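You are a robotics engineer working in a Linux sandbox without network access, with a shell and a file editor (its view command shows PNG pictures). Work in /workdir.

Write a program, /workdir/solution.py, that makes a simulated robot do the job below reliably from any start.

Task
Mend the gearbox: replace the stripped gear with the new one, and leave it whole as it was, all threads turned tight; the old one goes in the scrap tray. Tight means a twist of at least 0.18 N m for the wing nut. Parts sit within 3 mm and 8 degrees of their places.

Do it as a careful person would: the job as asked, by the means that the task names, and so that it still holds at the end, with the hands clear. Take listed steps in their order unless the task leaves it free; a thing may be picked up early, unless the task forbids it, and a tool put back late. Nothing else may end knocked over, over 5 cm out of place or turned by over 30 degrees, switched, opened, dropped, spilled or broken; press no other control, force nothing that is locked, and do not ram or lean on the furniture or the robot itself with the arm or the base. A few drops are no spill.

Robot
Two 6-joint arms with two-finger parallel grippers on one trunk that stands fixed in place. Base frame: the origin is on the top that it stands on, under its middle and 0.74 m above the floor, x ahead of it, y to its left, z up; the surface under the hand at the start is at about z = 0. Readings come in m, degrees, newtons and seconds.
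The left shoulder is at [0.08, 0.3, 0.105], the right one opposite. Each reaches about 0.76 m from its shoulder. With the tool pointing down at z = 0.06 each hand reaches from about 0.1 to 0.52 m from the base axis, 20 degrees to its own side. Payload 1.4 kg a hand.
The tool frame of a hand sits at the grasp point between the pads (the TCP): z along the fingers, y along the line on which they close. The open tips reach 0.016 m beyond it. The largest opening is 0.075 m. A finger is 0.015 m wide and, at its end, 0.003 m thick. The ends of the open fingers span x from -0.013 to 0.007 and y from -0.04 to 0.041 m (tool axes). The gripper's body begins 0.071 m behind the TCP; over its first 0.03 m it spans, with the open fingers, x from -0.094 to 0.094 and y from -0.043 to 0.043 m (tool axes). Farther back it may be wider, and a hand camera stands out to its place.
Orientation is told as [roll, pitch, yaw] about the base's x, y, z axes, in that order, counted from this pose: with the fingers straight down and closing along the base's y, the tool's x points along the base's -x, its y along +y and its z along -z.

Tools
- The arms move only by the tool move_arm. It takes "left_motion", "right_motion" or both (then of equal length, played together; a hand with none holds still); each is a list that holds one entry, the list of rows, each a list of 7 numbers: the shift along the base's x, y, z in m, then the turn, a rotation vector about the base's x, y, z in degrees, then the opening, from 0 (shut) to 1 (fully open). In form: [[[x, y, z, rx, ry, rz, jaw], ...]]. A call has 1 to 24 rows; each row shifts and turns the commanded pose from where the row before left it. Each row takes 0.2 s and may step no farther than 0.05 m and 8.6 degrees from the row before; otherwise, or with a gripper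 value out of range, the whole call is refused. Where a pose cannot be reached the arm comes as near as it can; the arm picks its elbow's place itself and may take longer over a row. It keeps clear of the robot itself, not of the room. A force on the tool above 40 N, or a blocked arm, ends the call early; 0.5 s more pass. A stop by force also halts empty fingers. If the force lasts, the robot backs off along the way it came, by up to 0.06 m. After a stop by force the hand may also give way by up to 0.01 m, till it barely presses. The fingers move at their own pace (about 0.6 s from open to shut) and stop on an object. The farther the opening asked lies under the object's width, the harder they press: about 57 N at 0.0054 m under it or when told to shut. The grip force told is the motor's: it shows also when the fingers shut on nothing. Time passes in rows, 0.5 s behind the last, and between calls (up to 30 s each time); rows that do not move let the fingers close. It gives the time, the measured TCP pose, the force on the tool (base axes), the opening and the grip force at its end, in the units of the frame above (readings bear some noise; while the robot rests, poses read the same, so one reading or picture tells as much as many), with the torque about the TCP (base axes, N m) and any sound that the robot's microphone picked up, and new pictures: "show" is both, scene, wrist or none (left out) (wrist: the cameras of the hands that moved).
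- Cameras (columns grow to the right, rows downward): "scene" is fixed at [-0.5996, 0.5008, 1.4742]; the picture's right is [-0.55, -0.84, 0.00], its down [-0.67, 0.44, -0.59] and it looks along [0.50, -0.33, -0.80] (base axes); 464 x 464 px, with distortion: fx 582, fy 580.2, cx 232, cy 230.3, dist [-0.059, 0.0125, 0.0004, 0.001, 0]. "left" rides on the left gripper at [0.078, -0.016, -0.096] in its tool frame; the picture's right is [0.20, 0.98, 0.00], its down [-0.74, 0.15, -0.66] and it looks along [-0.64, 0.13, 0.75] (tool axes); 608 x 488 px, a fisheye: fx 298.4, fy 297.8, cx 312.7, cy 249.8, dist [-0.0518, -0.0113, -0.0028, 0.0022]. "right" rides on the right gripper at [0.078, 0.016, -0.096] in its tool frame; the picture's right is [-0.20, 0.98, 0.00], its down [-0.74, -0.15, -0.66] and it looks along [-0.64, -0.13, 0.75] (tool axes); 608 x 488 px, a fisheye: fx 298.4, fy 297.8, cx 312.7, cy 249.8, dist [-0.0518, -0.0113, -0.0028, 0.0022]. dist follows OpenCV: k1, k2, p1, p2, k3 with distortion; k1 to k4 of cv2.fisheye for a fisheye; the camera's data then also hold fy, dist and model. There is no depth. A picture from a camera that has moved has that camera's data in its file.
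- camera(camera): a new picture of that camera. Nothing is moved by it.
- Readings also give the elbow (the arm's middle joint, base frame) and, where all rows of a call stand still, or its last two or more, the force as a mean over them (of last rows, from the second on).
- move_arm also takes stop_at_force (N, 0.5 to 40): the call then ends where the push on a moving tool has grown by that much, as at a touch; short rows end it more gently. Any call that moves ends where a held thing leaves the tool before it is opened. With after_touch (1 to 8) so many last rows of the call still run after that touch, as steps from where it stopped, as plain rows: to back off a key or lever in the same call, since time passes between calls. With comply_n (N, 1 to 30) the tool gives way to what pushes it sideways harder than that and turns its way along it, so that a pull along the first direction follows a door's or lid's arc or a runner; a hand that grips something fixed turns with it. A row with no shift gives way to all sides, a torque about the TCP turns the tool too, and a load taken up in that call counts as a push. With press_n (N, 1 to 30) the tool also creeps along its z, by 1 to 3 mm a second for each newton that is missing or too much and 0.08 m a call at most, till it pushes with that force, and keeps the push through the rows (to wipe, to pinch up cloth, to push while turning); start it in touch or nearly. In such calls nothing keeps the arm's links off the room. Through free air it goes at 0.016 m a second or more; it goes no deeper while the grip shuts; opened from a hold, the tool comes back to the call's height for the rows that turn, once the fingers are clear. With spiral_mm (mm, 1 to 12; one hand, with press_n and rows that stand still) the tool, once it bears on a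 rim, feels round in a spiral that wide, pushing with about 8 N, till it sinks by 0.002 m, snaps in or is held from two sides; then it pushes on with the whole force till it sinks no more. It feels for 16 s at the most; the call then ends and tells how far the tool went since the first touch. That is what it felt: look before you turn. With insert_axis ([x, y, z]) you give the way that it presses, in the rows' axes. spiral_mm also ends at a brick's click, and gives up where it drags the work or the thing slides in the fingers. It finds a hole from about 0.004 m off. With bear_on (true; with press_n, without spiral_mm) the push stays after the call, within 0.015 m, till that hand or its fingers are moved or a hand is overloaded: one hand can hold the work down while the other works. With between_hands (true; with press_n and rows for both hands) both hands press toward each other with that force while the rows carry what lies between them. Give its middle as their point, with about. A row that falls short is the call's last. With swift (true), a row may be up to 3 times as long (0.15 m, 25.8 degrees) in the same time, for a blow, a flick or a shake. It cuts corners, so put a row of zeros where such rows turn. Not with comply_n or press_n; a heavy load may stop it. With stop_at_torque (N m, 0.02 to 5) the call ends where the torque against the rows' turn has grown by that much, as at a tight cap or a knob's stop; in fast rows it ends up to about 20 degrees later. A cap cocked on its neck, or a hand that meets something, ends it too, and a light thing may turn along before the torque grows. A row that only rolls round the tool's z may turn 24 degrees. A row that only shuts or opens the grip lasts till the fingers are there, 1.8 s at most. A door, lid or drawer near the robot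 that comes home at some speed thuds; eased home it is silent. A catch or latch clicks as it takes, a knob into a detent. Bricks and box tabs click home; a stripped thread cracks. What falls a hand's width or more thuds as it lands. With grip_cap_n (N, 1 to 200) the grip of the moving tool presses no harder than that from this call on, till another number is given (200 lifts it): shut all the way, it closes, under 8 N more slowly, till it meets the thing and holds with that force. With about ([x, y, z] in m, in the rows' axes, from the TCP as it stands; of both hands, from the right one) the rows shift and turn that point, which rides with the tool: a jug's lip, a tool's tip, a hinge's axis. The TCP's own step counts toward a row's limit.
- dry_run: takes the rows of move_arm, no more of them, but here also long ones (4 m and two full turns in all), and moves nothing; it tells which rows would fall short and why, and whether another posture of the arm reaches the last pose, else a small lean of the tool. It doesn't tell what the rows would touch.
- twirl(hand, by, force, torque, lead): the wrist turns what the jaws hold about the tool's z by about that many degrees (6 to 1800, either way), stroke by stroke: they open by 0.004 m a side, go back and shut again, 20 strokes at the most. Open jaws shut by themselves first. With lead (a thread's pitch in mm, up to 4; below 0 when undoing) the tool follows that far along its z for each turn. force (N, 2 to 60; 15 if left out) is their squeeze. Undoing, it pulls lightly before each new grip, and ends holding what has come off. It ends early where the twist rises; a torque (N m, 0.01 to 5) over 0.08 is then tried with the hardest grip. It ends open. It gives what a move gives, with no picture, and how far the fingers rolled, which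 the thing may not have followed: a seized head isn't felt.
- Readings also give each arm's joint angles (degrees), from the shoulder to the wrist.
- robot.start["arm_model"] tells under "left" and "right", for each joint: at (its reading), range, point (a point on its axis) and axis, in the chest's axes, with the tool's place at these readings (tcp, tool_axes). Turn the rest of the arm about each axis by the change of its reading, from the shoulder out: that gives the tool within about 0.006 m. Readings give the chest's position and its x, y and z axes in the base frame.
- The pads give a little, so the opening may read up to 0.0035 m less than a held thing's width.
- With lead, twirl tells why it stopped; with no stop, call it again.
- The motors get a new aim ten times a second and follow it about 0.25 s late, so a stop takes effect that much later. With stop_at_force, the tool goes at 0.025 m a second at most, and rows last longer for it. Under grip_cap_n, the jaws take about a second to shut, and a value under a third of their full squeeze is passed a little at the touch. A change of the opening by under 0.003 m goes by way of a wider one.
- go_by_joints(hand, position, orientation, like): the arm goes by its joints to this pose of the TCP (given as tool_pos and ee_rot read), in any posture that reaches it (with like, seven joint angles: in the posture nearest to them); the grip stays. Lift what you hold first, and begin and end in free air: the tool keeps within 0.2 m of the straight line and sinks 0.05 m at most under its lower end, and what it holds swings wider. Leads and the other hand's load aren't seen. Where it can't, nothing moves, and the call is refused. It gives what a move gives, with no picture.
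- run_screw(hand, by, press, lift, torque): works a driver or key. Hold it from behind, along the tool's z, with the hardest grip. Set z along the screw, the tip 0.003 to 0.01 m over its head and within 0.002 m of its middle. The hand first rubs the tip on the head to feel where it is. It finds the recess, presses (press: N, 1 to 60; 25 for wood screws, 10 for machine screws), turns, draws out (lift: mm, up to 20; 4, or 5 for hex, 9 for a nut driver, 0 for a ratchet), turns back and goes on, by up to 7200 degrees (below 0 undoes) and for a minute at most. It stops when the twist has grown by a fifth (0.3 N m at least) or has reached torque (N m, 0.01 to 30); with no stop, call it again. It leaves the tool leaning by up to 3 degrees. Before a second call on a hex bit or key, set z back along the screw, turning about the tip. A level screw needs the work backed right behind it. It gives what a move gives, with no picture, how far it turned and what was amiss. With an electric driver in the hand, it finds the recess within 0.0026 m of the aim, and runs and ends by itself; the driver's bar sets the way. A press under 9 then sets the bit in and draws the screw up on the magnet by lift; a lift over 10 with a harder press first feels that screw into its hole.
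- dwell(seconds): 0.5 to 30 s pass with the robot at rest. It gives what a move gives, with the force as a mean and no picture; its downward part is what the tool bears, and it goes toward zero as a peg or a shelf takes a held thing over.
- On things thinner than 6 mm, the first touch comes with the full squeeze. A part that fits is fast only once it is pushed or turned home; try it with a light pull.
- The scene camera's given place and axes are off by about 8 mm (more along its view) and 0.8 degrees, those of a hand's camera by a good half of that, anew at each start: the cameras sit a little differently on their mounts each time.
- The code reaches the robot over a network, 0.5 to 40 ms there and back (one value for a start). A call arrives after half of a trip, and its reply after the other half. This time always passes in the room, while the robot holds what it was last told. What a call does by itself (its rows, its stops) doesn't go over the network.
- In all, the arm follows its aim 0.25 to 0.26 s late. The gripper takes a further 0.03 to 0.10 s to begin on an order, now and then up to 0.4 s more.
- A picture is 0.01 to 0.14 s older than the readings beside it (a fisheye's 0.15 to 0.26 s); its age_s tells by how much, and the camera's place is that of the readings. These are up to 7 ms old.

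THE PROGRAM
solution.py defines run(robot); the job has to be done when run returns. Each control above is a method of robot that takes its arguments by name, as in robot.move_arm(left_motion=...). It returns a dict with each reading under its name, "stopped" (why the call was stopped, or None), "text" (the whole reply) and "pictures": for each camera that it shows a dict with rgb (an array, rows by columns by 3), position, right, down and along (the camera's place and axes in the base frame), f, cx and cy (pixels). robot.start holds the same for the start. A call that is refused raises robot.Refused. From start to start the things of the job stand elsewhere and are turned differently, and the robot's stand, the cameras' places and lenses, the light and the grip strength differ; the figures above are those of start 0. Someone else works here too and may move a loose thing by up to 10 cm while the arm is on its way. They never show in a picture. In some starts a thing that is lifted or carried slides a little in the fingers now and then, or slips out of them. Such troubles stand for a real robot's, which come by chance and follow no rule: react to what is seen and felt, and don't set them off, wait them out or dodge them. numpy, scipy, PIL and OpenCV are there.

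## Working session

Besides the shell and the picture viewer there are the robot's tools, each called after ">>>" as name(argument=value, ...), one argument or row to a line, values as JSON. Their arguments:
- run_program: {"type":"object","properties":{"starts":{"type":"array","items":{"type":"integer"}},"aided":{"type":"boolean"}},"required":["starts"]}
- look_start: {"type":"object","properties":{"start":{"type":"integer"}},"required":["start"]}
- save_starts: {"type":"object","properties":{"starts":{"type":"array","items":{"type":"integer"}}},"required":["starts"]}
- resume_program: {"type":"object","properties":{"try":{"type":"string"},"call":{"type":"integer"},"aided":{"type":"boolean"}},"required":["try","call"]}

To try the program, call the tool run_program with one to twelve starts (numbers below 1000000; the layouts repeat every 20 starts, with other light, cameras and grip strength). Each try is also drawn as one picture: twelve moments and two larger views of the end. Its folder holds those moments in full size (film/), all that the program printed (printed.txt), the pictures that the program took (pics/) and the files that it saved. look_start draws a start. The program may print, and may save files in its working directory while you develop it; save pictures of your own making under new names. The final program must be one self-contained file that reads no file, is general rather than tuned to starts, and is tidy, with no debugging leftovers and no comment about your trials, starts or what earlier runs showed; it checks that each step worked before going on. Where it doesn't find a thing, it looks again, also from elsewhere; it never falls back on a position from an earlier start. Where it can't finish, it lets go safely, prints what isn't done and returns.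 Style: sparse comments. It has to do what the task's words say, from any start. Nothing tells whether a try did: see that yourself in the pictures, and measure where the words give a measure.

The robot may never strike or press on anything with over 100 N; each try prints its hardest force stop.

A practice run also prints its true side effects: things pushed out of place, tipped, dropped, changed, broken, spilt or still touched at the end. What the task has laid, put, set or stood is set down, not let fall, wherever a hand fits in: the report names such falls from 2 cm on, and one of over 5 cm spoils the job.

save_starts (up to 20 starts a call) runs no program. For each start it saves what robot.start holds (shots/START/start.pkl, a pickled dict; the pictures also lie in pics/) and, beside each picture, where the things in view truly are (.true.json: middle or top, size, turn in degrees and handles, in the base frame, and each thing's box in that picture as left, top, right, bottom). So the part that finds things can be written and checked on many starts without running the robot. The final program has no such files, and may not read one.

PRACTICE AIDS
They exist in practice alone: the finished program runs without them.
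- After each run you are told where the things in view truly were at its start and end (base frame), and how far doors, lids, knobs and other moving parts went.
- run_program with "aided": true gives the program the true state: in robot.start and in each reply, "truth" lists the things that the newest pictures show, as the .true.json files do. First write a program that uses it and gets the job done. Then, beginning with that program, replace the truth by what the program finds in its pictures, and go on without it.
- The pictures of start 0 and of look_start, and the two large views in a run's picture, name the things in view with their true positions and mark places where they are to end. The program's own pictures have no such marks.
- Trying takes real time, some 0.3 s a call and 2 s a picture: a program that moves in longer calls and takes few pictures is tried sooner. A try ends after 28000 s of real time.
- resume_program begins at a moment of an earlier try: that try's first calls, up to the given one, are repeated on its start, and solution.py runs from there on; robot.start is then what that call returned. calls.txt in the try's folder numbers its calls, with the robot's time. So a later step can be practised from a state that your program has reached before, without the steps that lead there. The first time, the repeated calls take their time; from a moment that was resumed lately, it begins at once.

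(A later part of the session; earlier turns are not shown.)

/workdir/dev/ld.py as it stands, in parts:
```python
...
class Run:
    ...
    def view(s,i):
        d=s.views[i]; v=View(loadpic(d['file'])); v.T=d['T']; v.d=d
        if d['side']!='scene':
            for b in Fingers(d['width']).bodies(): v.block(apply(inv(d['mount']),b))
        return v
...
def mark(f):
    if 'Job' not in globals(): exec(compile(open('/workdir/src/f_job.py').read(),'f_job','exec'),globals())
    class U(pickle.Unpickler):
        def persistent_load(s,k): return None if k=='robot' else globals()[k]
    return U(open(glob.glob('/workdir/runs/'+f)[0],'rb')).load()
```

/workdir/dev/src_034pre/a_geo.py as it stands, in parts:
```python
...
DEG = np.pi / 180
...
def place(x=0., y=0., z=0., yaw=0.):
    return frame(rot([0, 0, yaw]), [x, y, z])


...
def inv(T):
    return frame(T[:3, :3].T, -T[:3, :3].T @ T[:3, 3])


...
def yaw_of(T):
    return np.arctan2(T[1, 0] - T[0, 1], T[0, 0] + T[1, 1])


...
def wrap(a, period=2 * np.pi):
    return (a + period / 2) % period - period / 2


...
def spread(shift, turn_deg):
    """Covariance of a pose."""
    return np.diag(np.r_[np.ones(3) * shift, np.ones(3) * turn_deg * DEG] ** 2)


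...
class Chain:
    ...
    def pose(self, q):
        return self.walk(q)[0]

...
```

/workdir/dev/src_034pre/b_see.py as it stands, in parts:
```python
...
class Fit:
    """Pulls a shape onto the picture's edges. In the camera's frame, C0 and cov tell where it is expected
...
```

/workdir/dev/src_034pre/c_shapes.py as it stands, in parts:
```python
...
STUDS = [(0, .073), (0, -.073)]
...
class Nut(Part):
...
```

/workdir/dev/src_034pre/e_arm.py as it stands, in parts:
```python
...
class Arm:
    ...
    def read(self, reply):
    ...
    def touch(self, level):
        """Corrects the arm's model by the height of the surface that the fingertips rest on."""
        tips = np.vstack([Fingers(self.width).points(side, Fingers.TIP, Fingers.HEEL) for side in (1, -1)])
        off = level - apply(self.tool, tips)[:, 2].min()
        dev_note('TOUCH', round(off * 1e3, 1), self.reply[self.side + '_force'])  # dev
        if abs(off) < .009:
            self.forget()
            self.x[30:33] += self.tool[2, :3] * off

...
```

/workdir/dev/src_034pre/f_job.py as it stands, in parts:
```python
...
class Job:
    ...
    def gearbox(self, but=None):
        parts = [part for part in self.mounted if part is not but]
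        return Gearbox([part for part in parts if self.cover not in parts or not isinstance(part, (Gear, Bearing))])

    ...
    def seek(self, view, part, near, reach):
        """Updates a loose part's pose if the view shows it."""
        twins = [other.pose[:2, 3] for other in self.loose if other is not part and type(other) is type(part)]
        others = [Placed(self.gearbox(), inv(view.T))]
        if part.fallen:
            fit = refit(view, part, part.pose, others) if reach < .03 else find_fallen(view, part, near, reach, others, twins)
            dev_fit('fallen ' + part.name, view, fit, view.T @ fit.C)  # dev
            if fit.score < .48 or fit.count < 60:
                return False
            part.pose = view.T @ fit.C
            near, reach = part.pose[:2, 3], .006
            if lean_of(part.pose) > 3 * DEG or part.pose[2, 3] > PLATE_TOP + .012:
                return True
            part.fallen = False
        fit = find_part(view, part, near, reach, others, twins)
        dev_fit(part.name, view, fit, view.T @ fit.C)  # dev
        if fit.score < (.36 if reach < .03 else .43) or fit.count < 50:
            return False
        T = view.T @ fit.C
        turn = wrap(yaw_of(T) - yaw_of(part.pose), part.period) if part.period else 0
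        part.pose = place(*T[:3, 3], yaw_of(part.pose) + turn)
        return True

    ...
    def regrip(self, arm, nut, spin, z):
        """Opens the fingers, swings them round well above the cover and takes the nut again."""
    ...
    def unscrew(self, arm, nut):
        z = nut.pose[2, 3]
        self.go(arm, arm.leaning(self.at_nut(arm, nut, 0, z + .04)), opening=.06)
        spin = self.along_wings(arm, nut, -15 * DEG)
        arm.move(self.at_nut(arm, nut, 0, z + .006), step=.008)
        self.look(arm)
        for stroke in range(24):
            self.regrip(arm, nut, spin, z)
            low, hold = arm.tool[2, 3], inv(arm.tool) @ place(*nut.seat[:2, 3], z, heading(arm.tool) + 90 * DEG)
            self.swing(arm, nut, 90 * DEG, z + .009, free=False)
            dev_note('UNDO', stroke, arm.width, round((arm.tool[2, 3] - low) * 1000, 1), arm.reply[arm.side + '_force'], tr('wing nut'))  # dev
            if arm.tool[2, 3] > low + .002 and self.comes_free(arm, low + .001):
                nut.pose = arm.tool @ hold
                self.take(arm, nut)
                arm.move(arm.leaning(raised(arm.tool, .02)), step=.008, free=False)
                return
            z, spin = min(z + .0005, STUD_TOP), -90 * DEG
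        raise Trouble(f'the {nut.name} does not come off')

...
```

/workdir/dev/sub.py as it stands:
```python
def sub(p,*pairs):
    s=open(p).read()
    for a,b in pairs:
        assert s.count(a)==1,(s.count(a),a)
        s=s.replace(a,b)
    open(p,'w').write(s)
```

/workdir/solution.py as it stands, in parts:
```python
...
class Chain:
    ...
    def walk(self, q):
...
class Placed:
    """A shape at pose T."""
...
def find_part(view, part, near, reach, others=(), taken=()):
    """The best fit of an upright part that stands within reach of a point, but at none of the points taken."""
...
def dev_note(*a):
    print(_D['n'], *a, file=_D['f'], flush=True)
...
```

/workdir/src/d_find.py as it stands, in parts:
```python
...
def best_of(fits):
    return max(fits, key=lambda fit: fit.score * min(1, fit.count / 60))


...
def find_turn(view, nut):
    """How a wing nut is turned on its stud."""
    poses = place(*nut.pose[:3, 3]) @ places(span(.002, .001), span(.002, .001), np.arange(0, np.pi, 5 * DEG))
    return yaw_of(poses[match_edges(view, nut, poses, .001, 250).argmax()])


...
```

```bash
cd /workdir; cat dev/hooks.py | head -24; cat > /tmp/a.py <<'E'
exec(open('dev/ld.py').read())
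from multiprocessing import Pool
def one(d):
    r=Run(d); out=[]
    txt=open(d+'/dev.txt').read().splitlines()
    for step,at in ((1,STUDS[0]),(2,STUDS[1])):
        n0=[int(l.split()[0]) for l in txt if f' STEP {step} ' in l][0]
        ids=[i for i,v in enumerate(r.views) if v['n']>n0][:2]
        for i in ids:
            v=r.view(i); nut=Nut('n',place(*at,.0637))
            a=find_turn(v,nut)
            cov=spread([.0007,.0007,.001],[1,1,6])
            fs=[Fit(v,nut,inv(v.T)@nut.pose@place(yaw=t),cov,(),(3,2,1.2,1.2)) for t in np.arange(0,180,10)*DEG]
            g=best_of(fs)
            out.append(f"{wrap(a,np.pi)/DEG:4.0f} {wrap(yaw_of(v.T@g.C),np.pi)/DEG:4.0f}/{g.score:.2f}")
    return os.path.basename(d)+' '+' | '.join(out)
with Pool(2) as p:
    for s in p.map(one,sorted(glob.glob('/workdir/runs/02[78]_*')+glob.glob('/workdir/runs/033_*'))): print(s)
E
python /tmp/a.py
```

```text
import pickle as _pk, time as _tm, base64 as _b64, zlib as _zl, traceback as _tb
np.set_printoptions(precision=4, suppress=True, linewidth=220)
_D = dict(log=[], views=[], fits=[], n=0, f=open('dev.txt', 'w'), t0=_tm.time())
class Log:
    def __init__(s, robot):
        s._r = robot; s.start = robot.start; s.Refused = robot.Refused
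        _D['log'].append(('start', {}, s._strip(robot.start)))
    def _strip(s, r):
        r = dict(r); r['pictures'] = {c: {k: v for k, v in p.items() if k != 'rgb'} for c, p in r.get('pictures', {}).items()}
        return r
    def __getattr__(s, name):
        if name.startswith('__'): raise AttributeError(name)
        def f(**kw):
            r = getattr(s._r, name)(**kw); _D['log'].append((name, kw, s._strip(r))); _D['n'] += 1
            if r.get('truth'): _D['truth'] = r['truth']
            if 'time_s' in r: _D['time'] = r['time_s']
            return r
        return f
def dev_note(*a):
    print(_D['n'], *a, file=_D['f'], flush=True)
def dev_view(arm, view):
    view.id = len(_D['views'])
    _D['views'].append(dict(n=_D['n'], side=arm.side if arm else 'scene', T=view.T.copy(), mount=arm and arm.mount, width=arm and arm.width, q=arm and arm.q, lag=arm and arm.lag, truth=_D.get('truth'), fits=[], view=view))
    dev_note('view', view.id, arm.side if arm else 'scene')
027_start100    0    0/0.70 |    0   -0/0.60 |    0    0/0.69 |    0   -0/0.60
027_start101    0   -0/0.70 |    0   -1/0.63 |    0    0/0.77 |    0    1/0.66
027_start102    0    1/0.74 |    0   -3/0.56 |    0   -0/0.77 |    0   -0/0.69
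027_start103    0    1/0.54 |    0    3/0.53 |    0   -0/0.71 |    5    0/0.61
027_start104    0    0/0.65 |    0    1/0.62 |    0   -1/0.69 |    0   -1/0.62
027_start105   -5    1/0.59 |    0   -0/0.60 |    0   -0/0.71 |    0    0/0.72
027_start106    0    0/0.64 |    0   -0/0.62 |    0    1/0.67 |    0   -1/0.68
027_start107    0    1/0.67 |    0    0/0.65 |    0   -0/0.71 |    0   -1/0.65
027_start108    0    1/0.53 |    0    0/0.59 |    0    0/0.67 |    0    2/0.58
027_start109    0   -0/0.57 |   -5    2/0.56 |    0   -0/0.66 |    0    0/0.62
027_start110    0    1/0.72 |    0    0/0.61 |    0    0/0.62 |    0    0/0.54
027_start111    0   -0/0.66 |    0    0/0.53 |    0   -0/0.69 |    0   -0/0.59
028_start112    0   -0/0.59 |    0   -1/0.61 |    0    1/0.68 |    0    2/0.62
028_start113    0    0/0.72 |    0   -0/0.65 |    0    0/0.70 |    0   -1/0.63
028_start114    0    0/0.63 |    0    0/0.62 |    0    0/0.78 |    0   -1/0.67
028_start115    0    0/0.71 |    0   -1/0.64 |    0    0/0.78 |    0   -0/0.64
028_start116    0   -0/0.70 |    0    1/0.64 |    0    0/0.65 |    0   -1/0.62
028_start117    0   -1/0.68 |    0    0/0.62 |    0    1/0.68 |    0   -1/0.62
028_start118    0   -0/0.61 |    0   -1/0.55 |    0    1/0.70 |    0    1/0.68
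028_start119    0    0/0.70 |    0    2/0.64 |    0   -1/0.65 |    0   -0/0.58
028_start120    0   -0/0.73 |    0   -0/0.62 |    0    1/0.78 |    0    0/0.69
028_start121    0   -0/0.67 |    0   -0/0.64 |    0    1/0.73 |    0    1/0.65
028_start122    0    0/0.64 |    0    1/0.66 |    0   -0/0.74 |    0    0/0.63
028_start123    0    0/0.63 |    0    1/0.55 |    0    0/0.71 |    0    0/0.62
033_start124    0    1/0.77 |    0    0/0.63 |    0   -1/0.75 |   -5   -2/0.58
033_start125    0   -1/0.66 |    0   -1/0.62 |    0   -0/0.72 |    0    0/0.69
033_start126    0   -0/0.75 |    0    1/0.66 |    0   -0/0.72 |    0   -0/0.59
033_start127    0   -0/0.66 |    0   -0/0.60 |    0    0/0.73 |    0   -1/0.58
033_start128    0   -2/0.53 |    0    0/0.55 |    0    0/0.65 |    0    0/0.59
033_start129    0    0/0.68 |    0    2/0.67 |    0    0/0.77 |    0    2/0.69
033_start130    0   -0/0.74 |    0    1/0.62 |    0   -2/0.66 |    0   -1/0.64
033_start131   -5    1/0.63 |    0    1/0.57 |    0    0/0.69 |    0   -1/0.64
033_start132    0   -0/0.65 |    0    0/0.60 |    0    0/0.78 |    0    0/0.65
033_start133    5    2/0.64 |    0    2/0.59 |    0    0/0.69 |   -5   -1/0.59
033_start134    0   -0/0.67 |    0    1/0.60 |    0   -0/0.75 |    0    0/0.64
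033_start135    0   -1/0.59 |    0   -0/0.57 |    0    0/0.74 |    0    1/0.62
```

```bash
cd /workdir; python - <<'E'
exec(open('dev/sub.py').read())
sub('src/f_job.py',("""        twins = [other.pose[:2, 3] for other in self.loose if other is not part and type(other) is type(part)]
        others = [Placed(self.gearbox(), inv(view.T))]
        if part.fallen:
""","""        neighbours, others = [other for other in self.loose if other is not part], [Placed(self.gearbox(), inv(view.T))]
        if part.fallen:
            twins = [other.pose[:2, 3] for other in neighbours if type(other) is type(part)]
"""),
("fit = find_part(view, part, near, reach, others, twins)","fit = find_part(view, part, near, reach, others, [other.pose[:2, 3] for other in neighbours])"))
sub('src/e_arm.py',("if abs(off) < .009:","if -.012 < off < .006:"))
E
python dev/build.py final; wc solution.py; python -m pyflakes solution.py 2>&1 | head; grep -n "dev\b\|dev_\|_tb\|brief(\| tr(" solution.py; sed -n '/def scrap/,/def best_grasp/p' solution.py; awk 'length>140' solution.py | wc -l
python - <<'E'
import ast,re
s=open('/workdir/solution.py').read(); t=ast.parse(s)
names=set()
for n in ast.walk(t):
    if isinstance(n,(ast.FunctionDef,ast.ClassDef)): names.add(n.name)
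    if isinstance(n,ast.Name) and isinstance(n.ctx,ast.Store): names.add(n.id)
    if isinstance(n,ast.Attribute) and isinstance(n.ctx,ast.Store): names.add(n.attr)
    if isinstance(n,ast.arg): names.add(n.arg)
loads=set()
for n in ast.walk(t):
    if isinstance(n,ast.Name) and isinstance(n.ctx,ast.Load): loads.add(n.id)
    if isinstance(n,ast.Attribute) and isinstance(n.ctx,ast.Load): loads.add(n.attr)
print(sorted(names-loads))
for f in ast.walk(t):
    if isinstance(f,ast.FunctionDef):
        st={n.id for n in ast.walk(f) if isinstance(n,ast.Name) and isinstance(n.ctx,ast.Store)}|{a.arg for a in f.args.args}
        ld={n.id for n in ast.walk(f) if isinstance(n,ast.Name) and isinstance(n.ctx,ast.Load)}
        if st-ld-{'_','self'}: print(f.name,st-ld-{'_','self'})
E
```

```text
 1750 10238 80771 solution.py
python3.13: No module named pyflakes
    def scrap(self, arm):
        moved = False
        for _ in range(4):
            self.go(arm, arm.leaning(self.upright(arm, [*self.tray, .08], arm.bearing(self.tray))))
            view = self.look(arm)
            for solid in arm.held.solids:
                rims = np.vstack([circle(solid.r, z, step=.02)[0] for z in (solid.z0, solid.z1)])
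                view.block(apply(inv(arm.mount) @ arm.hold, rims))
            seen = self.spot_tray(view, self.tray, .12)
            if seen is None:
                continue
            there = norm(seen - self.tray) < .025
            if moved or not there:
                self.tray, moved = seen, True
            if there and self.set_down(arm, np.r_[self.tray, .004]):
                return
        raise Trouble('the stripped gear does not go into the tray')

    def best_grasp(self, arm, part, yaw, tilt):
2
['_']
unscrew {'stroke'}
```

```bash
cd /workdir; python - <<'E'
exec(open('dev/sub.py').read())
sub('src/f_job.py',("""        for stroke in range(24):
            self.regrip(arm, nut, spin, z)""","""        for _ in range(24):
            self.regrip(arm, nut, spin, z)"""),("dev_note('UNDO', stroke, ","dev_note('UNDO', "))
E
python dev/build.py final; python -c "import ast;ast.parse(open('solution.py').read())"; cp -r src dev/src_034; cp solution.py dev/final_034.py
```

```text
(no output)
```

>>> run_program(
  starts=[136,137,138,139,140,141,142,143,144,145,146,147],
)

```text
start 136: the program ran to its end; ended at 1044 s after 576 calls; force stops 0; side effects: none; picture: runs/034_start136/film.png
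truly, at the start (base frame, m): new gear middle [0.369, 0.275, 0.018], turned -149.0 degrees; gearbox cover middle [0.31, 0.05, 0.072], turned -90.0 degrees; wing nut middle [0.31, 0.123, 0.073], turned -90.0 degrees; wing nut middle [0.31, -0.023, 0.073], turned -90.0 degrees; spline cap middle [0.31, 0.05, 0.108], turned -90.0 degrees; scrap tray top [0.32, -0.27, 0.004], turned -90.0 degrees; scrap tray middle [0.32, -0.27, 0.015], turned -90.0 degrees; leaflet middle [0.604, 0.031, 0.133], turned -92.0 degrees; parts bin middle [0.665, -0.48, 0.063], turned -88.0 degrees
truly, at the end (base frame, m): gearbox cover middle [0.31, 0.051, 0.072], turned -90.0 degrees; wing nut middle [0.31, 0.123, 0.073], turned -90.0 degrees; wing nut middle [0.31, -0.023, 0.073], turned -110.0 degrees; spline cap middle [0.31, 0.05, 0.108], turned -91.0 degrees; stripped gear middle [0.322, -0.268, 0.022], turned -139.0 degrees; scrap tray top [0.32, -0.27, 0.004], turned -90.0 degrees; scrap tray middle [0.32, -0.27, 0.015], turned -90.0 degrees; parts bin middle [0.665, -0.48, 0.063], turned -88.0 degrees
The gearbox is mended.

start 137: the program ran to its end; ended at 1097 s after 589 calls; force stops 0; side effects: none; picture: runs/034_start137/film.png
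truly, at the start (base frame, m): new gear middle [0.279, 0.184, 0.018], turned -111.0 degrees; gearbox cover middle [0.26, 0.0, 0.072], turned -90.0 degrees; wing nut middle [0.26, 0.073, 0.073], turned -90.0 degrees; wing nut middle [0.26, -0.073, 0.073], turned -90.0 degrees; spline cap middle [0.26, 0.0, 0.108], turned -90.0 degrees; scrap tray top [0.27, -0.32, 0.004], turned -90.0 degrees; scrap tray middle [0.27, -0.32, 0.015], turned -90.0 degrees; leaflet middle [0.565, 0.012, 0.133], turned -94.0 degrees; parts bin middle [0.615, -0.53, 0.063], turned -88.0 degrees
truly, at the end (base frame, m): gearbox cover middle [0.261, 0.0, 0.072], turned -90.0 degrees; wing nut middle [0.26, 0.073, 0.073], turned 85.0 degrees; wing nut middle [0.26, -0.073, 0.073], turned -91.0 degrees; spline cap middle [0.26, 0.0, 0.108], turned -91.0 degrees; stripped gear middle [0.269, -0.319, 0.022], turned -150.0 degrees; scrap tray top [0.27, -0.32, 0.004], turned -90.0 degrees; scrap tray middle [0.27, -0.32, 0.015], turned -90.0 degrees; parts bin middle [0.615, -0.53, 0.063], turned -88.0 degrees
The gearbox is mended.

start 138: the program ran to its end; ended at 1053 s after 572 calls; force stops 0; side effects: none; picture: runs/034_start138/film.png
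truly, at the start (base frame, m): new gear middle [0.231, 0.348, 0.018], turned 31.0 degrees; gearbox cover middle [0.26, 0.1, 0.072], turned -90.0 degrees; wing nut middle [0.26, 0.173, 0.073], turned -90.0 degrees; wing nut middle [0.26, 0.027, 0.073], turned -90.0 degrees; spline cap middle [0.26, 0.1, 0.108], turned -90.0 degrees; scrap tray top [0.27, -0.22, 0.004], turned -90.0 degrees; scrap tray middle [0.27, -0.22, 0.015], turned -90.0 degrees; parts bin middle [0.615, -0.43, 0.063], turned -88.0 degrees; leaflet middle [0.557, 0.041, 0.133], turned -87.0 degrees
truly, at the end (base frame, m): gearbox cover middle [0.26, 0.101, 0.072], turned -90.0 degrees; wing nut middle [0.26, 0.173, 0.073], turned -86.0 degrees; wing nut middle [0.26, 0.027, 0.073], turned -100.0 degrees; spline cap middle [0.26, 0.1, 0.108], turned -91.0 degrees; stripped gear middle [0.274, -0.221, 0.022], turned -175.0 degrees; scrap tray top [0.27, -0.22, 0.004], turned -90.0 degrees; scrap tray middle [0.27, -0.22, 0.015], turned -90.0 degrees; parts bin middle [0.615, -0.43, 0.063], turned -88.0 degrees
The gearbox is mended.

start 139: the program ran to its end; ended at 1151 s after 634 calls; force stops 0; side effects: none; picture: runs/034_start139/film.png
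truly, at the start (base frame, m): new gear middle [0.245, 0.218, 0.018], turned 155.0 degrees; gearbox cover middle [0.31, 0.05, 0.072], turned -90.0 degrees; wing nut middle [0.31, 0.123, 0.073], turned -90.0 degrees; wing nut middle [0.31, -0.023, 0.073], turned -90.0 degrees; spline cap middle [0.31, 0.05, 0.108], turned -90.0 degrees; scrap tray top [0.32, -0.27, 0.004], turned -90.0 degrees; scrap tray middle [0.32, -0.27, 0.015], turned -90.0 degrees; leaflet middle [0.635, -0.076, 0.133], turned -82.0 degrees; parts bin middle [0.665, -0.48, 0.063], turned -88.0 degrees
truly, at the end (base frame, m): gearbox cover middle [0.31, 0.051, 0.072], turned -90.0 degrees; wing nut middle [0.31, 0.123, 0.073], turned -87.0 degrees; wing nut middle [0.31, -0.023, 0.073], turned -89.0 degrees; spline cap middle [0.31, 0.05, 0.108], turned -90.0 degrees; stripped gear middle [0.322, -0.268, 0.022], turned -137.0 degrees; scrap tray top [0.32, -0.27, 0.004], turned -90.0 degrees; scrap tray middle [0.32, -0.27, 0.015], turned -90.0 degrees; parts bin middle [0.665, -0.48, 0.063], turned -88.0 degrees
The gearbox is mended.

start 140: the program ran to its end; ended at 995 s after 548 calls; force stops 0; side effects: none; picture: runs/034_start140/film.png
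truly, at the start (base frame, m): new gear middle [0.27, 0.321, 0.018], turned 151.0 degrees; gearbox cover middle [0.31, 0.05, 0.072], turned -90.0 degrees; wing nut middle [0.31, 0.123, 0.073], turned -90.0 degrees; wing nut middle [0.31, -0.023, 0.073], turned -90.0 degrees; spline cap middle [0.31, 0.05, 0.108], turned -90.0 degrees; scrap tray top [0.32, -0.27, 0.004], turned -90.0 degrees; scrap tray middle [0.32, -0.27, 0.015], turned -90.0 degrees; leaflet middle [0.599, 0.079, 0.133], turned -70.0 degrees; parts bin middle [0.665, -0.48, 0.063], turned -88.0 degrees
truly, at the end (base frame, m): gearbox cover middle [0.311, 0.051, 0.072], turned -90.0 degrees; wing nut middle [0.31, 0.123, 0.073], turned -89.0 degrees; wing nut middle [0.31, -0.023, 0.073], turned -104.0 degrees; spline cap middle [0.31, 0.05, 0.108], turned -90.0 degrees; stripped gear middle [0.321, -0.271, 0.022], turned -137.0 degrees; scrap tray top [0.32, -0.27, 0.004], turned -90.0 degrees; scrap tray middle [0.32, -0.27, 0.015], turned -90.0 degrees; parts bin middle [0.665, -0.48, 0.063], turned -88.0 degrees
The gearbox is mended.

start 141: the program ran to its end; ended at 977 s after 536 calls; force stops 0; side effects: none; picture: runs/034_start141/film.png
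truly, at the start (base frame, m): new gear middle [0.367, 0.334, 0.018], turned 166.0 degrees; gearbox cover middle [0.31, 0.1, 0.072], turned -90.0 degrees; wing nut middle [0.31, 0.173, 0.073], turned -90.0 degrees; wing nut middle [0.31, 0.027, 0.073], turned -90.0 degrees; spline cap middle [0.31, 0.1, 0.108], turned -90.0 degrees; scrap tray top [0.32, -0.22, 0.004], turned -90.0 degrees; scrap tray middle [0.32, -0.22, 0.015], turned -90.0 degrees; leaflet middle [0.651, 0.2, 0.133], turned -82.0 degrees; parts bin middle [0.665, -0.43, 0.063], turned -88.0 degrees
truly, at the end (base frame, m): gearbox cover middle [0.311, 0.101, 0.072], turned -90.0 degrees; wing nut middle [0.31, 0.173, 0.073], turned -87.0 degrees; wing nut middle [0.31, 0.027, 0.073], turned -89.0 degrees; spline cap middle [0.31, 0.1, 0.108], turned -89.0 degrees; stripped gear middle [0.325, -0.218, 0.022], turned -127.0 degrees; scrap tray top [0.32, -0.22, 0.004], turned -90.0 degrees; scrap tray middle [0.32, -0.22, 0.015], turned -90.0 degrees; parts bin middle [0.665, -0.43, 0.063], turned -88.0 degrees; leaflet middle [0.651, 0.2, 0.133], turned -82.0 degrees
The gearbox is mended.

start 142: the program ran to its end; ended at 1031 s after 554 calls; force stops 0; side effects: none; picture: runs/034_start142/film.png
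truly, at the start (base frame, m): new gear middle [0.371, 0.293, 0.018], turned 7.0 degrees; gearbox cover middle [0.31, 0.1, 0.072], turned -90.0 degrees; wing nut middle [0.31, 0.173, 0.073], turned -90.0 degrees; wing nut middle [0.31, 0.027, 0.073], turned -90.0 degrees; spline cap middle [0.31, 0.1, 0.108], turned -90.0 degrees; scrap tray top [0.32, -0.22, 0.004], turned -90.0 degrees; scrap tray middle [0.32, -0.22, 0.015], turned -90.0 degrees; parts bin middle [0.665, -0.43, 0.063], turned -88.0 degrees; leaflet middle [0.617, 0.052, 0.133], turned -98.0 degrees
truly, at the end (base frame, m): gearbox cover middle [0.311, 0.1, 0.072], turned -90.0 degrees; wing nut middle [0.31, 0.173, 0.073], turned -87.0 degrees; wing nut middle [0.31, 0.027, 0.073], turned 88.0 degrees; spline cap middle [0.31, 0.1, 0.108], turned -89.0 degrees; stripped gear middle [0.323, -0.216, 0.022], turned -132.0 degrees; scrap tray top [0.32, -0.22, 0.004], turned -90.0 degrees; scrap tray middle [0.32, -0.22, 0.015], turned -90.0 degrees; parts bin middle [0.665, -0.43, 0.063], turned -88.0 degrees
The gearbox is mended.

start 143: the program ran to its end; ended at 988 s after 545 calls; force stops 0; side effects: none; picture: runs/034_start143/film.png
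truly, at the start (base frame, m): new gear middle [0.197, 0.381, 0.018], turned 158.0 degrees; gearbox cover middle [0.36, 0.1, 0.072], turned -90.0 degrees; wing nut middle [0.36, 0.173, 0.073], turned -90.0 degrees; wing nut middle [0.36, 0.027, 0.073], turned -90.0 degrees; spline cap middle [0.36, 0.1, 0.108], turned -90.0 degrees; scrap tray top [0.37, -0.22, 0.004], turned -90.0 degrees; scrap tray middle [0.37, -0.22, 0.015], turned -90.0 degrees; parts bin middle [0.715, -0.43, 0.063], turned -88.0 degrees; leaflet middle [0.668, -0.025, 0.133], turned -94.0 degrees
truly, at the end (base frame, m): gearbox cover middle [0.36, 0.101, 0.072], turned -90.0 degrees; wing nut middle [0.36, 0.173, 0.073], turned -85.0 degrees; wing nut middle [0.36, 0.027, 0.073], turned -91.0 degrees; spline cap middle [0.36, 0.1, 0.108], turned -89.0 degrees; stripped gear middle [0.378, -0.218, 0.022], turned -131.0 degrees; scrap tray top [0.37, -0.22, 0.004], turned -90.0 degrees; scrap tray middle [0.37, -0.22, 0.015], turned -90.0 degrees
The gearbox is mended.

start 144: the program ran to its end; ended at 1076 s after 612 calls; force stops 0; side effects: none; picture: runs/034_start144/film.png
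truly, at the start (base frame, m): new gear middle [0.166, 0.222, 0.018], turned 91.0 degrees; gearbox cover middle [0.31, -0.05, 0.072], turned -90.0 degrees; wing nut middle [0.31, 0.023, 0.073], turned -90.0 degrees; wing nut middle [0.31, -0.123, 0.073], turned -90.0 degrees; spline cap middle [0.31, -0.05, 0.108], turned -90.0 degrees; scrap tray top [0.32, -0.37, 0.004], turned -90.0 degrees; scrap tray middle [0.32, -0.37, 0.015], turned -90.0 degrees; leaflet middle [0.564, -0.121, 0.133], turned -86.0 degrees; parts bin middle [0.665, -0.58, 0.063], turned -88.0 degrees
truly, at the end (base frame, m): shaft bearing middle [0.31, -0.05, 0.075], turned -92.0 degrees; gearbox cover middle [0.311, -0.05, 0.072], turned -90.0 degrees; wing nut middle [0.31, 0.023, 0.073], turned -98.0 degrees; wing nut middle [0.31, -0.123, 0.073], turned -88.0 degrees; spline cap middle [0.31, -0.05, 0.108], turned -89.0 degrees; stripped gear middle [0.322, -0.37, 0.022], turned -149.0 degrees; scrap tray top [0.32, -0.37, 0.004], turned -90.0 degrees; scrap tray middle [0.32, -0.37, 0.015], turned -90.0 degrees; leaflet middle [0.564, -0.121, 0.133], turned -86.0 degrees
The gearbox is mended.

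start 145: the program ran to its end; ended at 1009 s after 550 calls; force stops 0; side effects: none; picture: runs/034_start145/film.png
truly, at the start (base frame, m): new gear middle [0.248, 0.303, 0.018], turned -165.0 degrees; gearbox cover middle [0.26, 0.1, 0.072], turned -90.0 degrees; wing nut middle [0.26, 0.173, 0.073], turned -90.0 degrees; wing nut middle [0.26, 0.027, 0.073], turned -90.0 degrees; spline cap middle [0.26, 0.1, 0.108], turned -90.0 degrees; scrap tray top [0.27, -0.22, 0.004], turned -90.0 degrees; scrap tray middle [0.27, -0.22, 0.015], turned -90.0 degrees; leaflet middle [0.57, 0.202, 0.133], turned -85.0 degrees; parts bin middle [0.615, -0.43, 0.063], turned -88.0 degrees
truly, at the end (base frame, m): gearbox cover middle [0.261, 0.101, 0.072], turned -90.0 degrees; wing nut middle [0.26, 0.173, 0.073], turned -87.0 degrees; wing nut middle [0.26, 0.027, 0.073], turned -95.0 degrees; spline cap middle [0.26, 0.1, 0.108], turned -90.0 degrees; stripped gear middle [0.275, -0.218, 0.022], turned -135.0 degrees; scrap tray top [0.27, -0.22, 0.004], turned -90.0 degrees; scrap tray middle [0.27, -0.22, 0.015], turned -90.0 degrees; leaflet middle [0.57, 0.202, 0.133], turned -85.0 degrees; parts bin middle [0.615, -0.43, 0.063], turned -88.0 degrees
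The gearbox is mended.

start 146: the program ran to its end; ended at 1021 s after 554 calls; force stops 0; side effects: none; picture: runs/034_start146/film.png
truly, at the start (base frame, m): new gear middle [0.265, 0.279, 0.018], turned -6.0 degrees; gearbox cover middle [0.26, 0.0, 0.072], turned -90.0 degrees; wing nut middle [0.26, 0.073, 0.073], turned -90.0 degrees; wing nut middle [0.26, -0.073, 0.073], turned -90.0 degrees; spline cap middle [0.26, 0.0, 0.108], turned -90.0 degrees; scrap tray top [0.27, -0.32, 0.004], turned -90.0 degrees; scrap tray middle [0.27, -0.32, 0.015], turned -90.0 degrees; leaflet middle [0.554, -0.058, 0.133], turned -87.0 degrees; parts bin middle [0.615, -0.53, 0.063], turned -88.0 degrees
truly, at the end (base frame, m): gearbox cover middle [0.26, 0.001, 0.072], turned -90.0 degrees; wing nut middle [0.26, 0.073, 0.073], turned -86.0 degrees; wing nut middle [0.26, -0.073, 0.073], turned -126.0 degrees; spline cap middle [0.26, 0.0, 0.109], turned -88.0 degrees; stripped gear middle [0.27, -0.32, 0.022], turned -154.0 degrees; scrap tray top [0.27, -0.32, 0.004], turned -90.0 degrees; scrap tray middle [0.27, -0.32, 0.015], turned -90.0 degrees; parts bin middle [0.615, -0.53, 0.063], turned -88.0 degrees; leaflet middle [0.554, -0.058, 0.133], turned -87.0 degrees
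The gearbox is mended.

start 147: the program ran to its end; ended at 1027 s after 562 calls; force stops 0; side effects: none; picture: runs/034_start147/film.png
truly, at the start (base frame, m): new gear middle [0.305, 0.205, 0.018], turned -171.0 degrees; gearbox cover middle [0.31, 0.0, 0.072], turned -90.0 degrees; wing nut middle [0.31, 0.073, 0.073], turned -90.0 degrees; wing nut middle [0.31, -0.073, 0.073], turned -90.0 degrees; spline cap middle [0.31, 0.0, 0.108], turned -90.0 degrees; scrap tray top [0.32, -0.32, 0.004], turned -90.0 degrees; scrap tray middle [0.32, -0.32, 0.015], turned -90.0 degrees; leaflet middle [0.596, -0.135, 0.133], turned -83.0 degrees; parts bin middle [0.665, -0.53, 0.063], turned -88.0 degrees
truly, at the end (base frame, m): gearbox cover middle [0.31, 0.001, 0.072], turned -90.0 degrees; wing nut middle [0.31, 0.073, 0.073], turned -89.0 degrees; wing nut middle [0.31, -0.073, 0.073], turned -95.0 degrees; spline cap middle [0.31, 0.0, 0.108], turned -91.0 degrees; stripped gear middle [0.321, -0.32, 0.022], turned -145.0 degrees; scrap tray top [0.32, -0.32, 0.004], turned -90.0 degrees; scrap tray middle [0.32, -0.32, 0.015], turned -90.0 degrees; leaflet middle [0.596, -0.135, 0.133], turned -83.0 degrees; parts bin middle [0.665, -0.53, 0.063], turned -88.0 degrees
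The gearbox is mended.
```

```bash
cd /workdir; head -3 runs/034_start146/calls.txt | cut -c1-300; grep -il "crack" runs/034_*/calls.txt; for d in $(ls -d runs/02[3-6]_* | tail -8); do echo $d; grep "TIGHT" $d/dev.txt | cut -c1-150 | tail -22; done 2>/dev/null | head -90
```

```text
1 2.3 s move_arm
2 5.3 s move_arm
3 5.3 s camera
runs/026_start0
runs/026_start1
runs/026_start3
runs/026_start4
runs/026_start5
runs/026_start6
runs/026_start7
runs/026_start8
```

View /workdir/runs/034_start146/film.png

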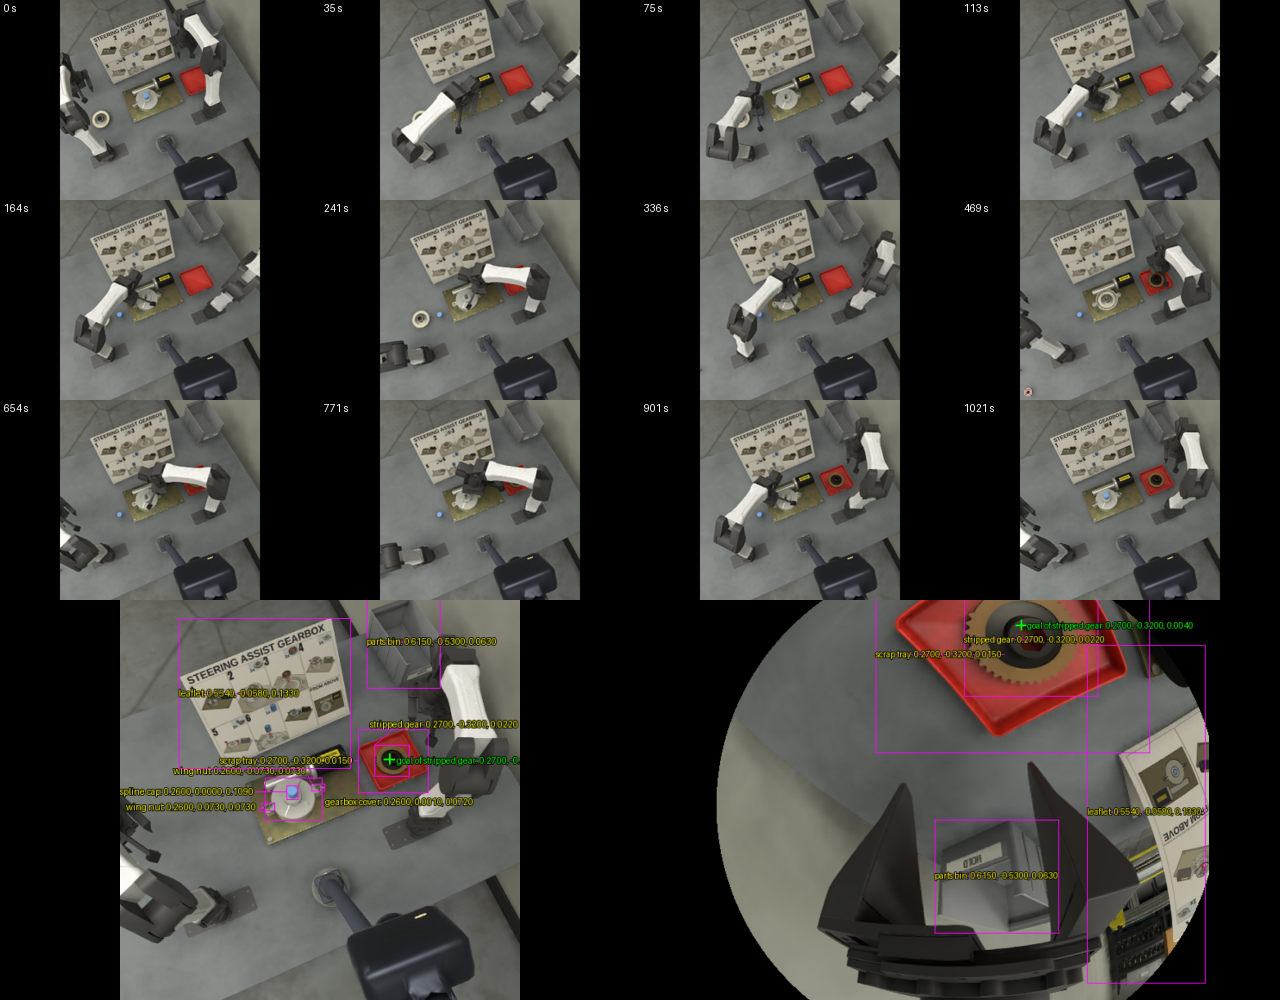

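```bash
cd /workdir; grep -l "TIGHT.*\[(\|TIGHT.*\[\[" runs/*/dev.txt | tail -8; f=$(grep -l "TIGHT.*\[(\|TIGHT.*\[\[" runs/*/dev.txt | tail -1); grep "TIGHT\| RUN " $f | cut -c1-170 | tail -45; grep -n "def tr" -A6 dev/hooks.py
```

```text
runs/024_start88/dev.txt
runs/024_start90/dev.txt
runs/024_start92/dev.txt
runs/024_start93/dev.txt
runs/024_start95/dev.txt
runs/024_start96/dev.txt
runs/024_start97/dev.txt
runs/024_start99/dev.txt
378 RUN 0 True 0.09 0.0147 -89 [([0.193, 0.562, 0.01], -124.0, 0), ([0.31, -0.023, 0.078], -45.0, 0)]
382 RUN 1 True 0.03 0.0148 -89 [([0.193, 0.562, 0.01], -124.0, 0), ([0.31, -0.023, 0.078], 133.0, 0)]
386 RUN 2 True 0.07 0.0147 -89 [([0.193, 0.562, 0.01], -124.0, 0), ([0.31, -0.023, 0.077], -49.0, 0)]
390 RUN 3 True 0.08 0.0146 -89 [([0.193, 0.562, 0.01], -124.0, 0), ([0.31, -0.023, 0.077], 128.0, 0)]
394 RUN 4 True 0.05 0.0144 -88 [([0.193, 0.562, 0.01], -124.0, 0), ([0.31, -0.023, 0.076], -54.0, 0)]
398 RUN 5 True 0.04 0.0141 -88 [([0.193, 0.562, 0.01], -124.0, 0), ([0.31, -0.023, 0.076], 121.0, 0)]
402 RUN 6 True 0.09 0.0139 -89 [([0.193, 0.562, 0.01], -124.0, 0), ([0.31, -0.023, 0.075], -64.0, 0)]
406 RUN 7 True 0.08 0.0139 -89 [([0.193, 0.562, 0.01], -124.0, 0), ([0.31, -0.023, 0.074], 115.0, 0)]
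410 RUN 8 True 0.07 0.0137 -89 [([0.193, 0.562, 0.01], -124.0, 0), ([0.31, -0.023, 0.074], -66.0, 0)]
414 RUN 9 True 0.09 0.0139 -88 [([0.193, 0.562, 0.01], -124.0, 0), ([0.31, -0.023, 0.073], 116.0, 0)]
418 RUN 10 True 0.13 0.0137 -88 [([0.193, 0.562, 0.01], -124.0, 0), ([0.31, -0.023, 0.073], -66.0, 0)]
422 RUN 11 False -0.23 0.0137 84 [([0.193, 0.562, 0.01], -124.0, 0), ([0.31, -0.023, 0.073], -71.0, 0)]
423 TIGHT 0.18 5.0 85 [([0.193, 0.562, 0.01], -124.0, 0), ([0.31, -0.023, 0.073], -72.0, 0)]
424 TIGHT 0.18 5.4 81 [([0.193, 0.562, 0.01], -124.0, 0), ([0.31, -0.023, 0.073], -75.0, 0)]
425 TIGHT 0.23 5.5 77 [([0.193, 0.562, 0.01], -124.0, 0), ([0.31, -0.023, 0.073], -79.0, 0)]
426 TIGHT 0.28 5.8 74 [([0.193, 0.562, 0.01], -124.0, 0), ([0.31, -0.023, 0.073], -82.0, 0)]
427 TIGHT 0.33 6.0 70 [([0.193, 0.562, 0.01], -124.0, 0), ([0.31, -0.023, 0.073], -85.0, 0)]
428 TIGHT 0.39 6.6 66 [([0.193, 0.562, 0.01], -124.0, 0), ([0.31, -0.023, 0.073], -89.0, 0)]
460 RUN 0 True 0.12 0.0147 -89 [([0.31, 0.123, 0.078], -125.0, 0), ([0.31, -0.023, 0.073], -89.0, 0)]
464 RUN 1 True 0.08 0.0147 -88 [([0.31, 0.123, 0.077], 55.0, 0), ([0.31, -0.023, 0.073], -89.0, 0)]
468 RUN 2 True 0.1 0.0147 -88 [([0.31, 0.123, 0.077], -127.0, 0), ([0.31, -0.023, 0.073], -89.0, 0)]
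472 RUN 3 True 0.1 0.0146 -88 [([0.31, 0.123, 0.076], 50.0, 0), ([0.31, -0.023, 0.073], -89.0, 0)]
476 RUN 4 True 0.07 0.0146 -88 [([0.31, 0.123, 0.076], -132.0, 0), ([0.31, -0.023, 0.073], -89.0, 0)]
480 RUN 5 True 0.07 0.0146 -87 [([0.31, 0.123, 0.075], 47.0, 0), ([0.31, -0.023, 0.073], -89.0, 0)]
484 RUN 6 True 0.07 0.0143 -88 [([0.31, 0.123, 0.075], -137.0, 0), ([0.31, -0.023, 0.073], -89.0, 0)]
488 RUN 7 True 0.07 0.0141 -89 [([0.31, 0.123, 0.074], 38.0, 0), ([0.31, -0.023, 0.073], -89.0, 0)]
492 RUN 8 True 0.1 0.0139 -87 [([0.31, 0.123, 0.074], -144.0, 0), ([0.31, -0.023, 0.073], -89.0, 0)]
496 RUN 9 True 0.03 0.0139 -88 [([0.31, 0.123, 0.073], 35.0, 0), ([0.31, -0.023, 0.073], -89.0, 0)]
500 RUN 10 False -0.15 0.0139 -10 [([0.31, 0.123, 0.073], -68.0, 0), ([0.31, -0.023, 0.073], -89.0, 0)]
501 TIGHT 0.1 -4.6 -9 [([0.31, 0.123, 0.073], -68.0, 0), ([0.31, -0.023, 0.073], -89.0, 0)]
502 TIGHT 0.12 -5.2 -13 [([0.31, 0.123, 0.073], -71.0, 0), ([0.31, -0.023, 0.073], -89.0, 0)]
503 TIGHT 0.2 -5.3 -17 [([0.31, 0.123, 0.073], -75.0, 0), ([0.31, -0.023, 0.073], -89.0, 0)]
504 TIGHT 0.24 -5.8 -20 [([0.31, 0.123, 0.073], -79.0, 0), ([0.31, -0.023, 0.073], -89.0, 0)]
505 TIGHT 0.32 -6.1 -24 [([0.31, 0.123, 0.073], -82.0, 0), ([0.31, -0.023, 0.073], -89.0, 0)]
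506 TIGHT 0.21 -6.2 -28 [([0.31, 0.123, 0.073], -85.0, 0), ([0.31, -0.023, 0.073], -89.0, 0)]
507 TIGHT 0.36 -6.5 -31 [([0.31, 0.123, 0.073], -88.0, 0), ([0.31, -0.023, 0.073], -89.0, 0)]
508 TIGHT 0.4 -6.7 -35 [([0.31, 0.123, 0.073], -91.0, 0), ([0.31, -0.023, 0.073], -89.0, 0)]
52:def tr(name): 
53-    return [(t['centre'],t['yaw'],t['tilt']) for t in _D.get('truth',[]) if t['name']==name]
54-def brief(r, side):
55-    other = 'right' if side == 'left' else 'left'
56-    return ' | '.join(l for l in r['text'].splitlines() if not l.startswith((other + '_', 'chest', side + '_elbow')))
```

```bash
cd /workdir; for d in runs/033_* runs/028_*; do echo -n "$(basename $d): "; awk '$2=="STEP"{if($3==10)printf " || "} $2=="TIGHT"{printf "%s ",$3} $2=="RUN"&&$4=="False"{printf "[%s] ",$3} $2=="fit"&&$3=="shaft"&&$5=="wing"{printf "yaw %s ",$NF}' $d/dev.txt; echo; done
```

```text
033_start124: 0.12 0.2 0.2 0.25 [11] 0.29 0.38 0.37 0.42 yaw 46.47]  || [10] 0.14 0.16 0.2 0.27 0.36 0.38 0.3 0.26 0.2 0.1 0.08 0.2 0.38 0.44 yaw -179.39] 
033_start125: [10] 0.08 0.16 0.18 0.25 0.3 0.35 0.4 yaw 175.92]  || [10] 0.11 0.17 0.27 0.26 0.33 0.42 yaw ] 
033_start126: [11] 0.15 0.2 0.22 0.24 0.33 0.37 0.45 yaw 15.84]  || [10] 0.12 0.12 0.19 0.24 0.3 0.36 0.36 0.46 yaw 177.84] 
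033_start127: [11] 0.14 0.14 0.19 0.2 0.32 0.37 0.38 0.31 0.25 0.16 0.14 0.3 0.42 yaw 171.75]  || [10] 0.12 0.16 0.2 0.26 0.32 0.37 0.42 yaw 2.28] 
033_start128: [10] 0.15 0.18 0.28 0.3 0.36 0.43 yaw 1.16]  || [10] 0.08 0.18 0.17 0.27 0.28 0.36 0.4 yaw -177.76] 
033_start129: [10] 0.22 0.24 0.3 0.34 0.4 yaw 2.93]  || [10] 0.12 0.18 0.24 0.25 0.32 0.42 yaw 3.25] 
033_start130: [10] 0.11 0.15 0.23 0.22 0.29 [11] 0.19 0.28 0.37 0.38 0.44 yaw 34.99]  || [9] 0.04 -0.01 0.03 0.01 0.01 0.02 0.01 0.02 0.04 0.06 0.08 0.04 0.05 0.06 -0.01 0.02 0.0 0.01 0.02 0.06 -0.02 0.0 0.02 0.02 -0.03 -0.03 0.02 [10] 0.12 0.09 0.16 0.18 0.26 0.28 0.31 0.39 yaw 5.02] 
033_start131: [11] 0.1 0.15 0.14 0.25 0.3 0.31 0.37 0.48 yaw 36.09]  || [10] 0.17 0.26 0.27 0.36 0.4 yaw 4.34] 
033_start132: [10] 0.18 0.18 0.29 0.29 0.37 0.39 yaw 0.22]  || [10] 0.18 0.15 0.22 0.26 0.34 0.38 0.4 yaw 179.69] 
033_start133: 
033_start134: [10] 0.11 0.14 0.18 0.22 0.28 0.34 0.4 yaw 174.84]  || [10] 0.2 0.24 0.29 0.34 0.38 0.46 yaw 2.06] 
033_start135: [10] 0.18 0.2 0.28 0.32 0.38 0.42 yaw -179.56]  || [10] 0.16 0.13 0.24 0.26 0.36 0.42 yaw 4.44] 
028_start112: [10] 0.15 0.13 0.17 0.25 0.32 0.35 0.4 yaw -178.88]  || [10] 0.2 0.26 0.26 0.36 0.38 yaw 1.27] 
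028_start113: [10] 0.1 0.14 0.24 0.24 [11] 0.24 0.3 0.34 0.36 0.46 yaw ]  || [10] 0.16 0.24 0.26 0.32 0.39 yaw 4.97] 
028_start114: [10] 0.12 0.15 0.22 0.24 0.33 0.38 0.42 yaw -4.24]  || [10] 0.16 0.17 0.26 0.31 0.37 0.42 yaw 14.15] 
028_start115: 
028_start116: [11] 0.12 0.17 0.19 0.27 0.3 0.39 yaw 41.73]  || [10] 0.13 0.18 0.22 0.25 0.34 0.37 0.41 yaw 2.59] 
028_start117: [11] 0.13 0.22 0.29 0.3 0.36 0.43 yaw ]  || [10] 0.1 0.16 0.24 0.26 0.38 0.39 yaw 166.89] 
028_start118: [10] 0.14 0.19 0.21 0.29 0.33 0.39 yaw -0.43]  || [10] 0.16 0.2 0.21 0.3 0.36 0.4 yaw -178.87] 
028_start119: [11] 0.18 0.21 0.22 0.28 0.34 0.4 yaw 39.31]  || [10] 0.16 0.2 0.22 0.3 0.32 0.38 0.48 yaw 171.81] 
028_start120: [10] 0.16 0.18 0.27 0.33 0.32 0.4 yaw 176.52]  || [9] 0.05 0.01 0.04 0.02 0.03 0.02 0.07 0.01 [10] 0.2 0.28 0.32 0.37 0.38 0.46 yaw 178.87] 
028_start121: [10] 0.08 0.14 0.2 0.27 0.31 0.31 0.38 0.45 yaw 174.73]  || [10] 0.16 0.23 0.28 0.31 0.4 yaw 167.53] 
028_start122: [10] 0.16 0.14 0.2 0.21 0.3 0.34 0.42 yaw -0.15]  || [10] 0.12 0.17 0.25 0.27 0.32 0.37 0.43 yaw 161.03] 
028_start123: [10] 0.13 0.19 0.23 0.27 0.33 0.35 0.46 yaw 179.19]  || [10] 0.12 0.2 0.22 0.3 0.35 0.37 0.45 yaw 178.85] 
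```

```bash
cd /workdir; cat > /tmp/a.py <<'E'
import glob,re,ast
for f in sorted(glob.glob('/workdir/runs/0[12]*/dev.txt')):
    step=None; cur={}
    for l in open(f):
        w=l.split()
        if len(w)<3: continue
        if w[1]=='STEP': step=int(w[2])
        if w[1] in('TIGHT','RUN') and '[(' in l and step in(9,10):
            ts=ast.literal_eval(l[l.index('[('):])
            ts=[t for t in ts if t[0][2]>.06]
            t=(min if step==9 else max)(ts,key=lambda t:t[0][1])
            a=(t[1]+180)%180-180
            if w[1]=='TIGHT': cur.setdefault(step,[]).append(f'{w[2]}@{a:.0f}')
            else: cur.setdefault(step,[]).append(f'[{w[2]} {w[3][0]} {w[4]}@{a:.0f}]')
    for s,c in cur.items():
        a=float(c[-1].split('@')[1].strip(']'))
        if a<-97 or a>-84: print(f.split('/')[-2],s,*c[9:])
E
python /tmp/a.py | cut -c1-330
```

```text
021_start24 10 [9 T 0.05@-157] [10 F -0.11@-147] 0.07@-148 0.13@-151 0.18@-155 0.21@-159 0.28@-162 0.35@-166 [11 F -0.19@-166] 0.21@-166 0.35@-167 0.41@-170
023_start60 9 [9 T 0.06@-53] [10 T 0.24@-55] 0.13@-57 0.2@-61 0.27@-64 0.34@-68 [11 F 0.06@-68] 0.32@-70 0.37@-74 0.47@-77
023_start60 10 [9 T 0.11@-143] [10 F -0.2@-139] 0.2@-139 0.26@-143 0.27@-146 0.3@-150 0.36@-153 [11 F -0.04@-153] 0.18@-153 0.42@-155
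023_start63 9 [9 T 0.08@-152] [10 T 0.07@-152] [11 F -0.21@-6] 0.18@-6 0.23@-9 0.32@-12 0.36@-16 0.43@-20
023_start63 10 [9 T 0.06@-135] [10 F -0.17@-126] 0.16@-129 0.2@-132 0.26@-135 0.27@-138 0.32@-142 0.36@-145 [11 F 0.16@-145] 0.43@-146
023_start66 9 [9 T 0.09@-62] [10 T 0.23@-61] 0.13@-63 0.23@-67 0.24@-70 0.27@-73 [11 F -0.04@-73] 0.28@-74 0.33@-77 0.42@-80
023_start66 10 [9 T 0.08@-150] [10 T 0.25@-153] 0.19@-156 0.21@-159 0.27@-163 0.34@-167 [11 F 0.1@-167] 0.37@-168 0.43@-172
023_start67 10 [9 T 0.07@-153] [10 T 0.29@-152] 0.23@-153 0.31@-156 0.4@-160
023_start69 9 [9 T 0.1@-152] [10 F -0.18@-149] 0.13@-149 0.2@-153 0.22@-156 0.27@-160 0.27@-164 [11 F -0.19@-164] 0.07@-163 0.38@-165 0.37@-168 0.47@-172
023_start69 10 [9 T 0.06@-134] [10 T 0.28@-133] 0.22@-135 0.27@-138 0.35@-142 0.41@-146
023_start71 10 [9 T 0.09@-154] [10 F -0.21@-152] 0.16@-152 0.22@-156 0.29@-160 0.32@-164 0.4@-167
023_start74 9 [9 T 0.05@-163] [10 F -0.17@-158] 0.12@-159 0.16@-162 0.24@-166 0.3@-170 0.32@-173 [11 F -0.18@-173] 0.09@-172 0.3@-174 0.34@-178 0.42@-1
023_start74 10 [9 T 0.04@-140] [10 F -0.15@-140] 0.29@-143 0.3@-147 0.37@-151 0.43@-154
023_start78 9 [9 T 0.09@-168] [10 T 0.25@-167] 0.22@-169 0.28@-172 0.34@-176 0.4@-180
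023_start78 10 [9 T 0.1@-141] [10 F -0.02@-144] 0.21@-146 0.24@-149 0.28@-153 0.36@-157 [11 F -0.09@-170] 0.36@-171 0.46@-171
024_start81 10 [9 T 0.06@-138] [10 F -0.14@-89] 0.14@-93 0.17@-97 0.24@-100 0.32@-104 0.35@-108 0.37@-111 0.43@-115
024_start85 9 [9 T 0.09@-163] [10 F -0.15@-77] 0.13@-78 0.16@-82 0.2@-85 0.2@-89 0.24@-92 0.33@-96 0.42@-100
```

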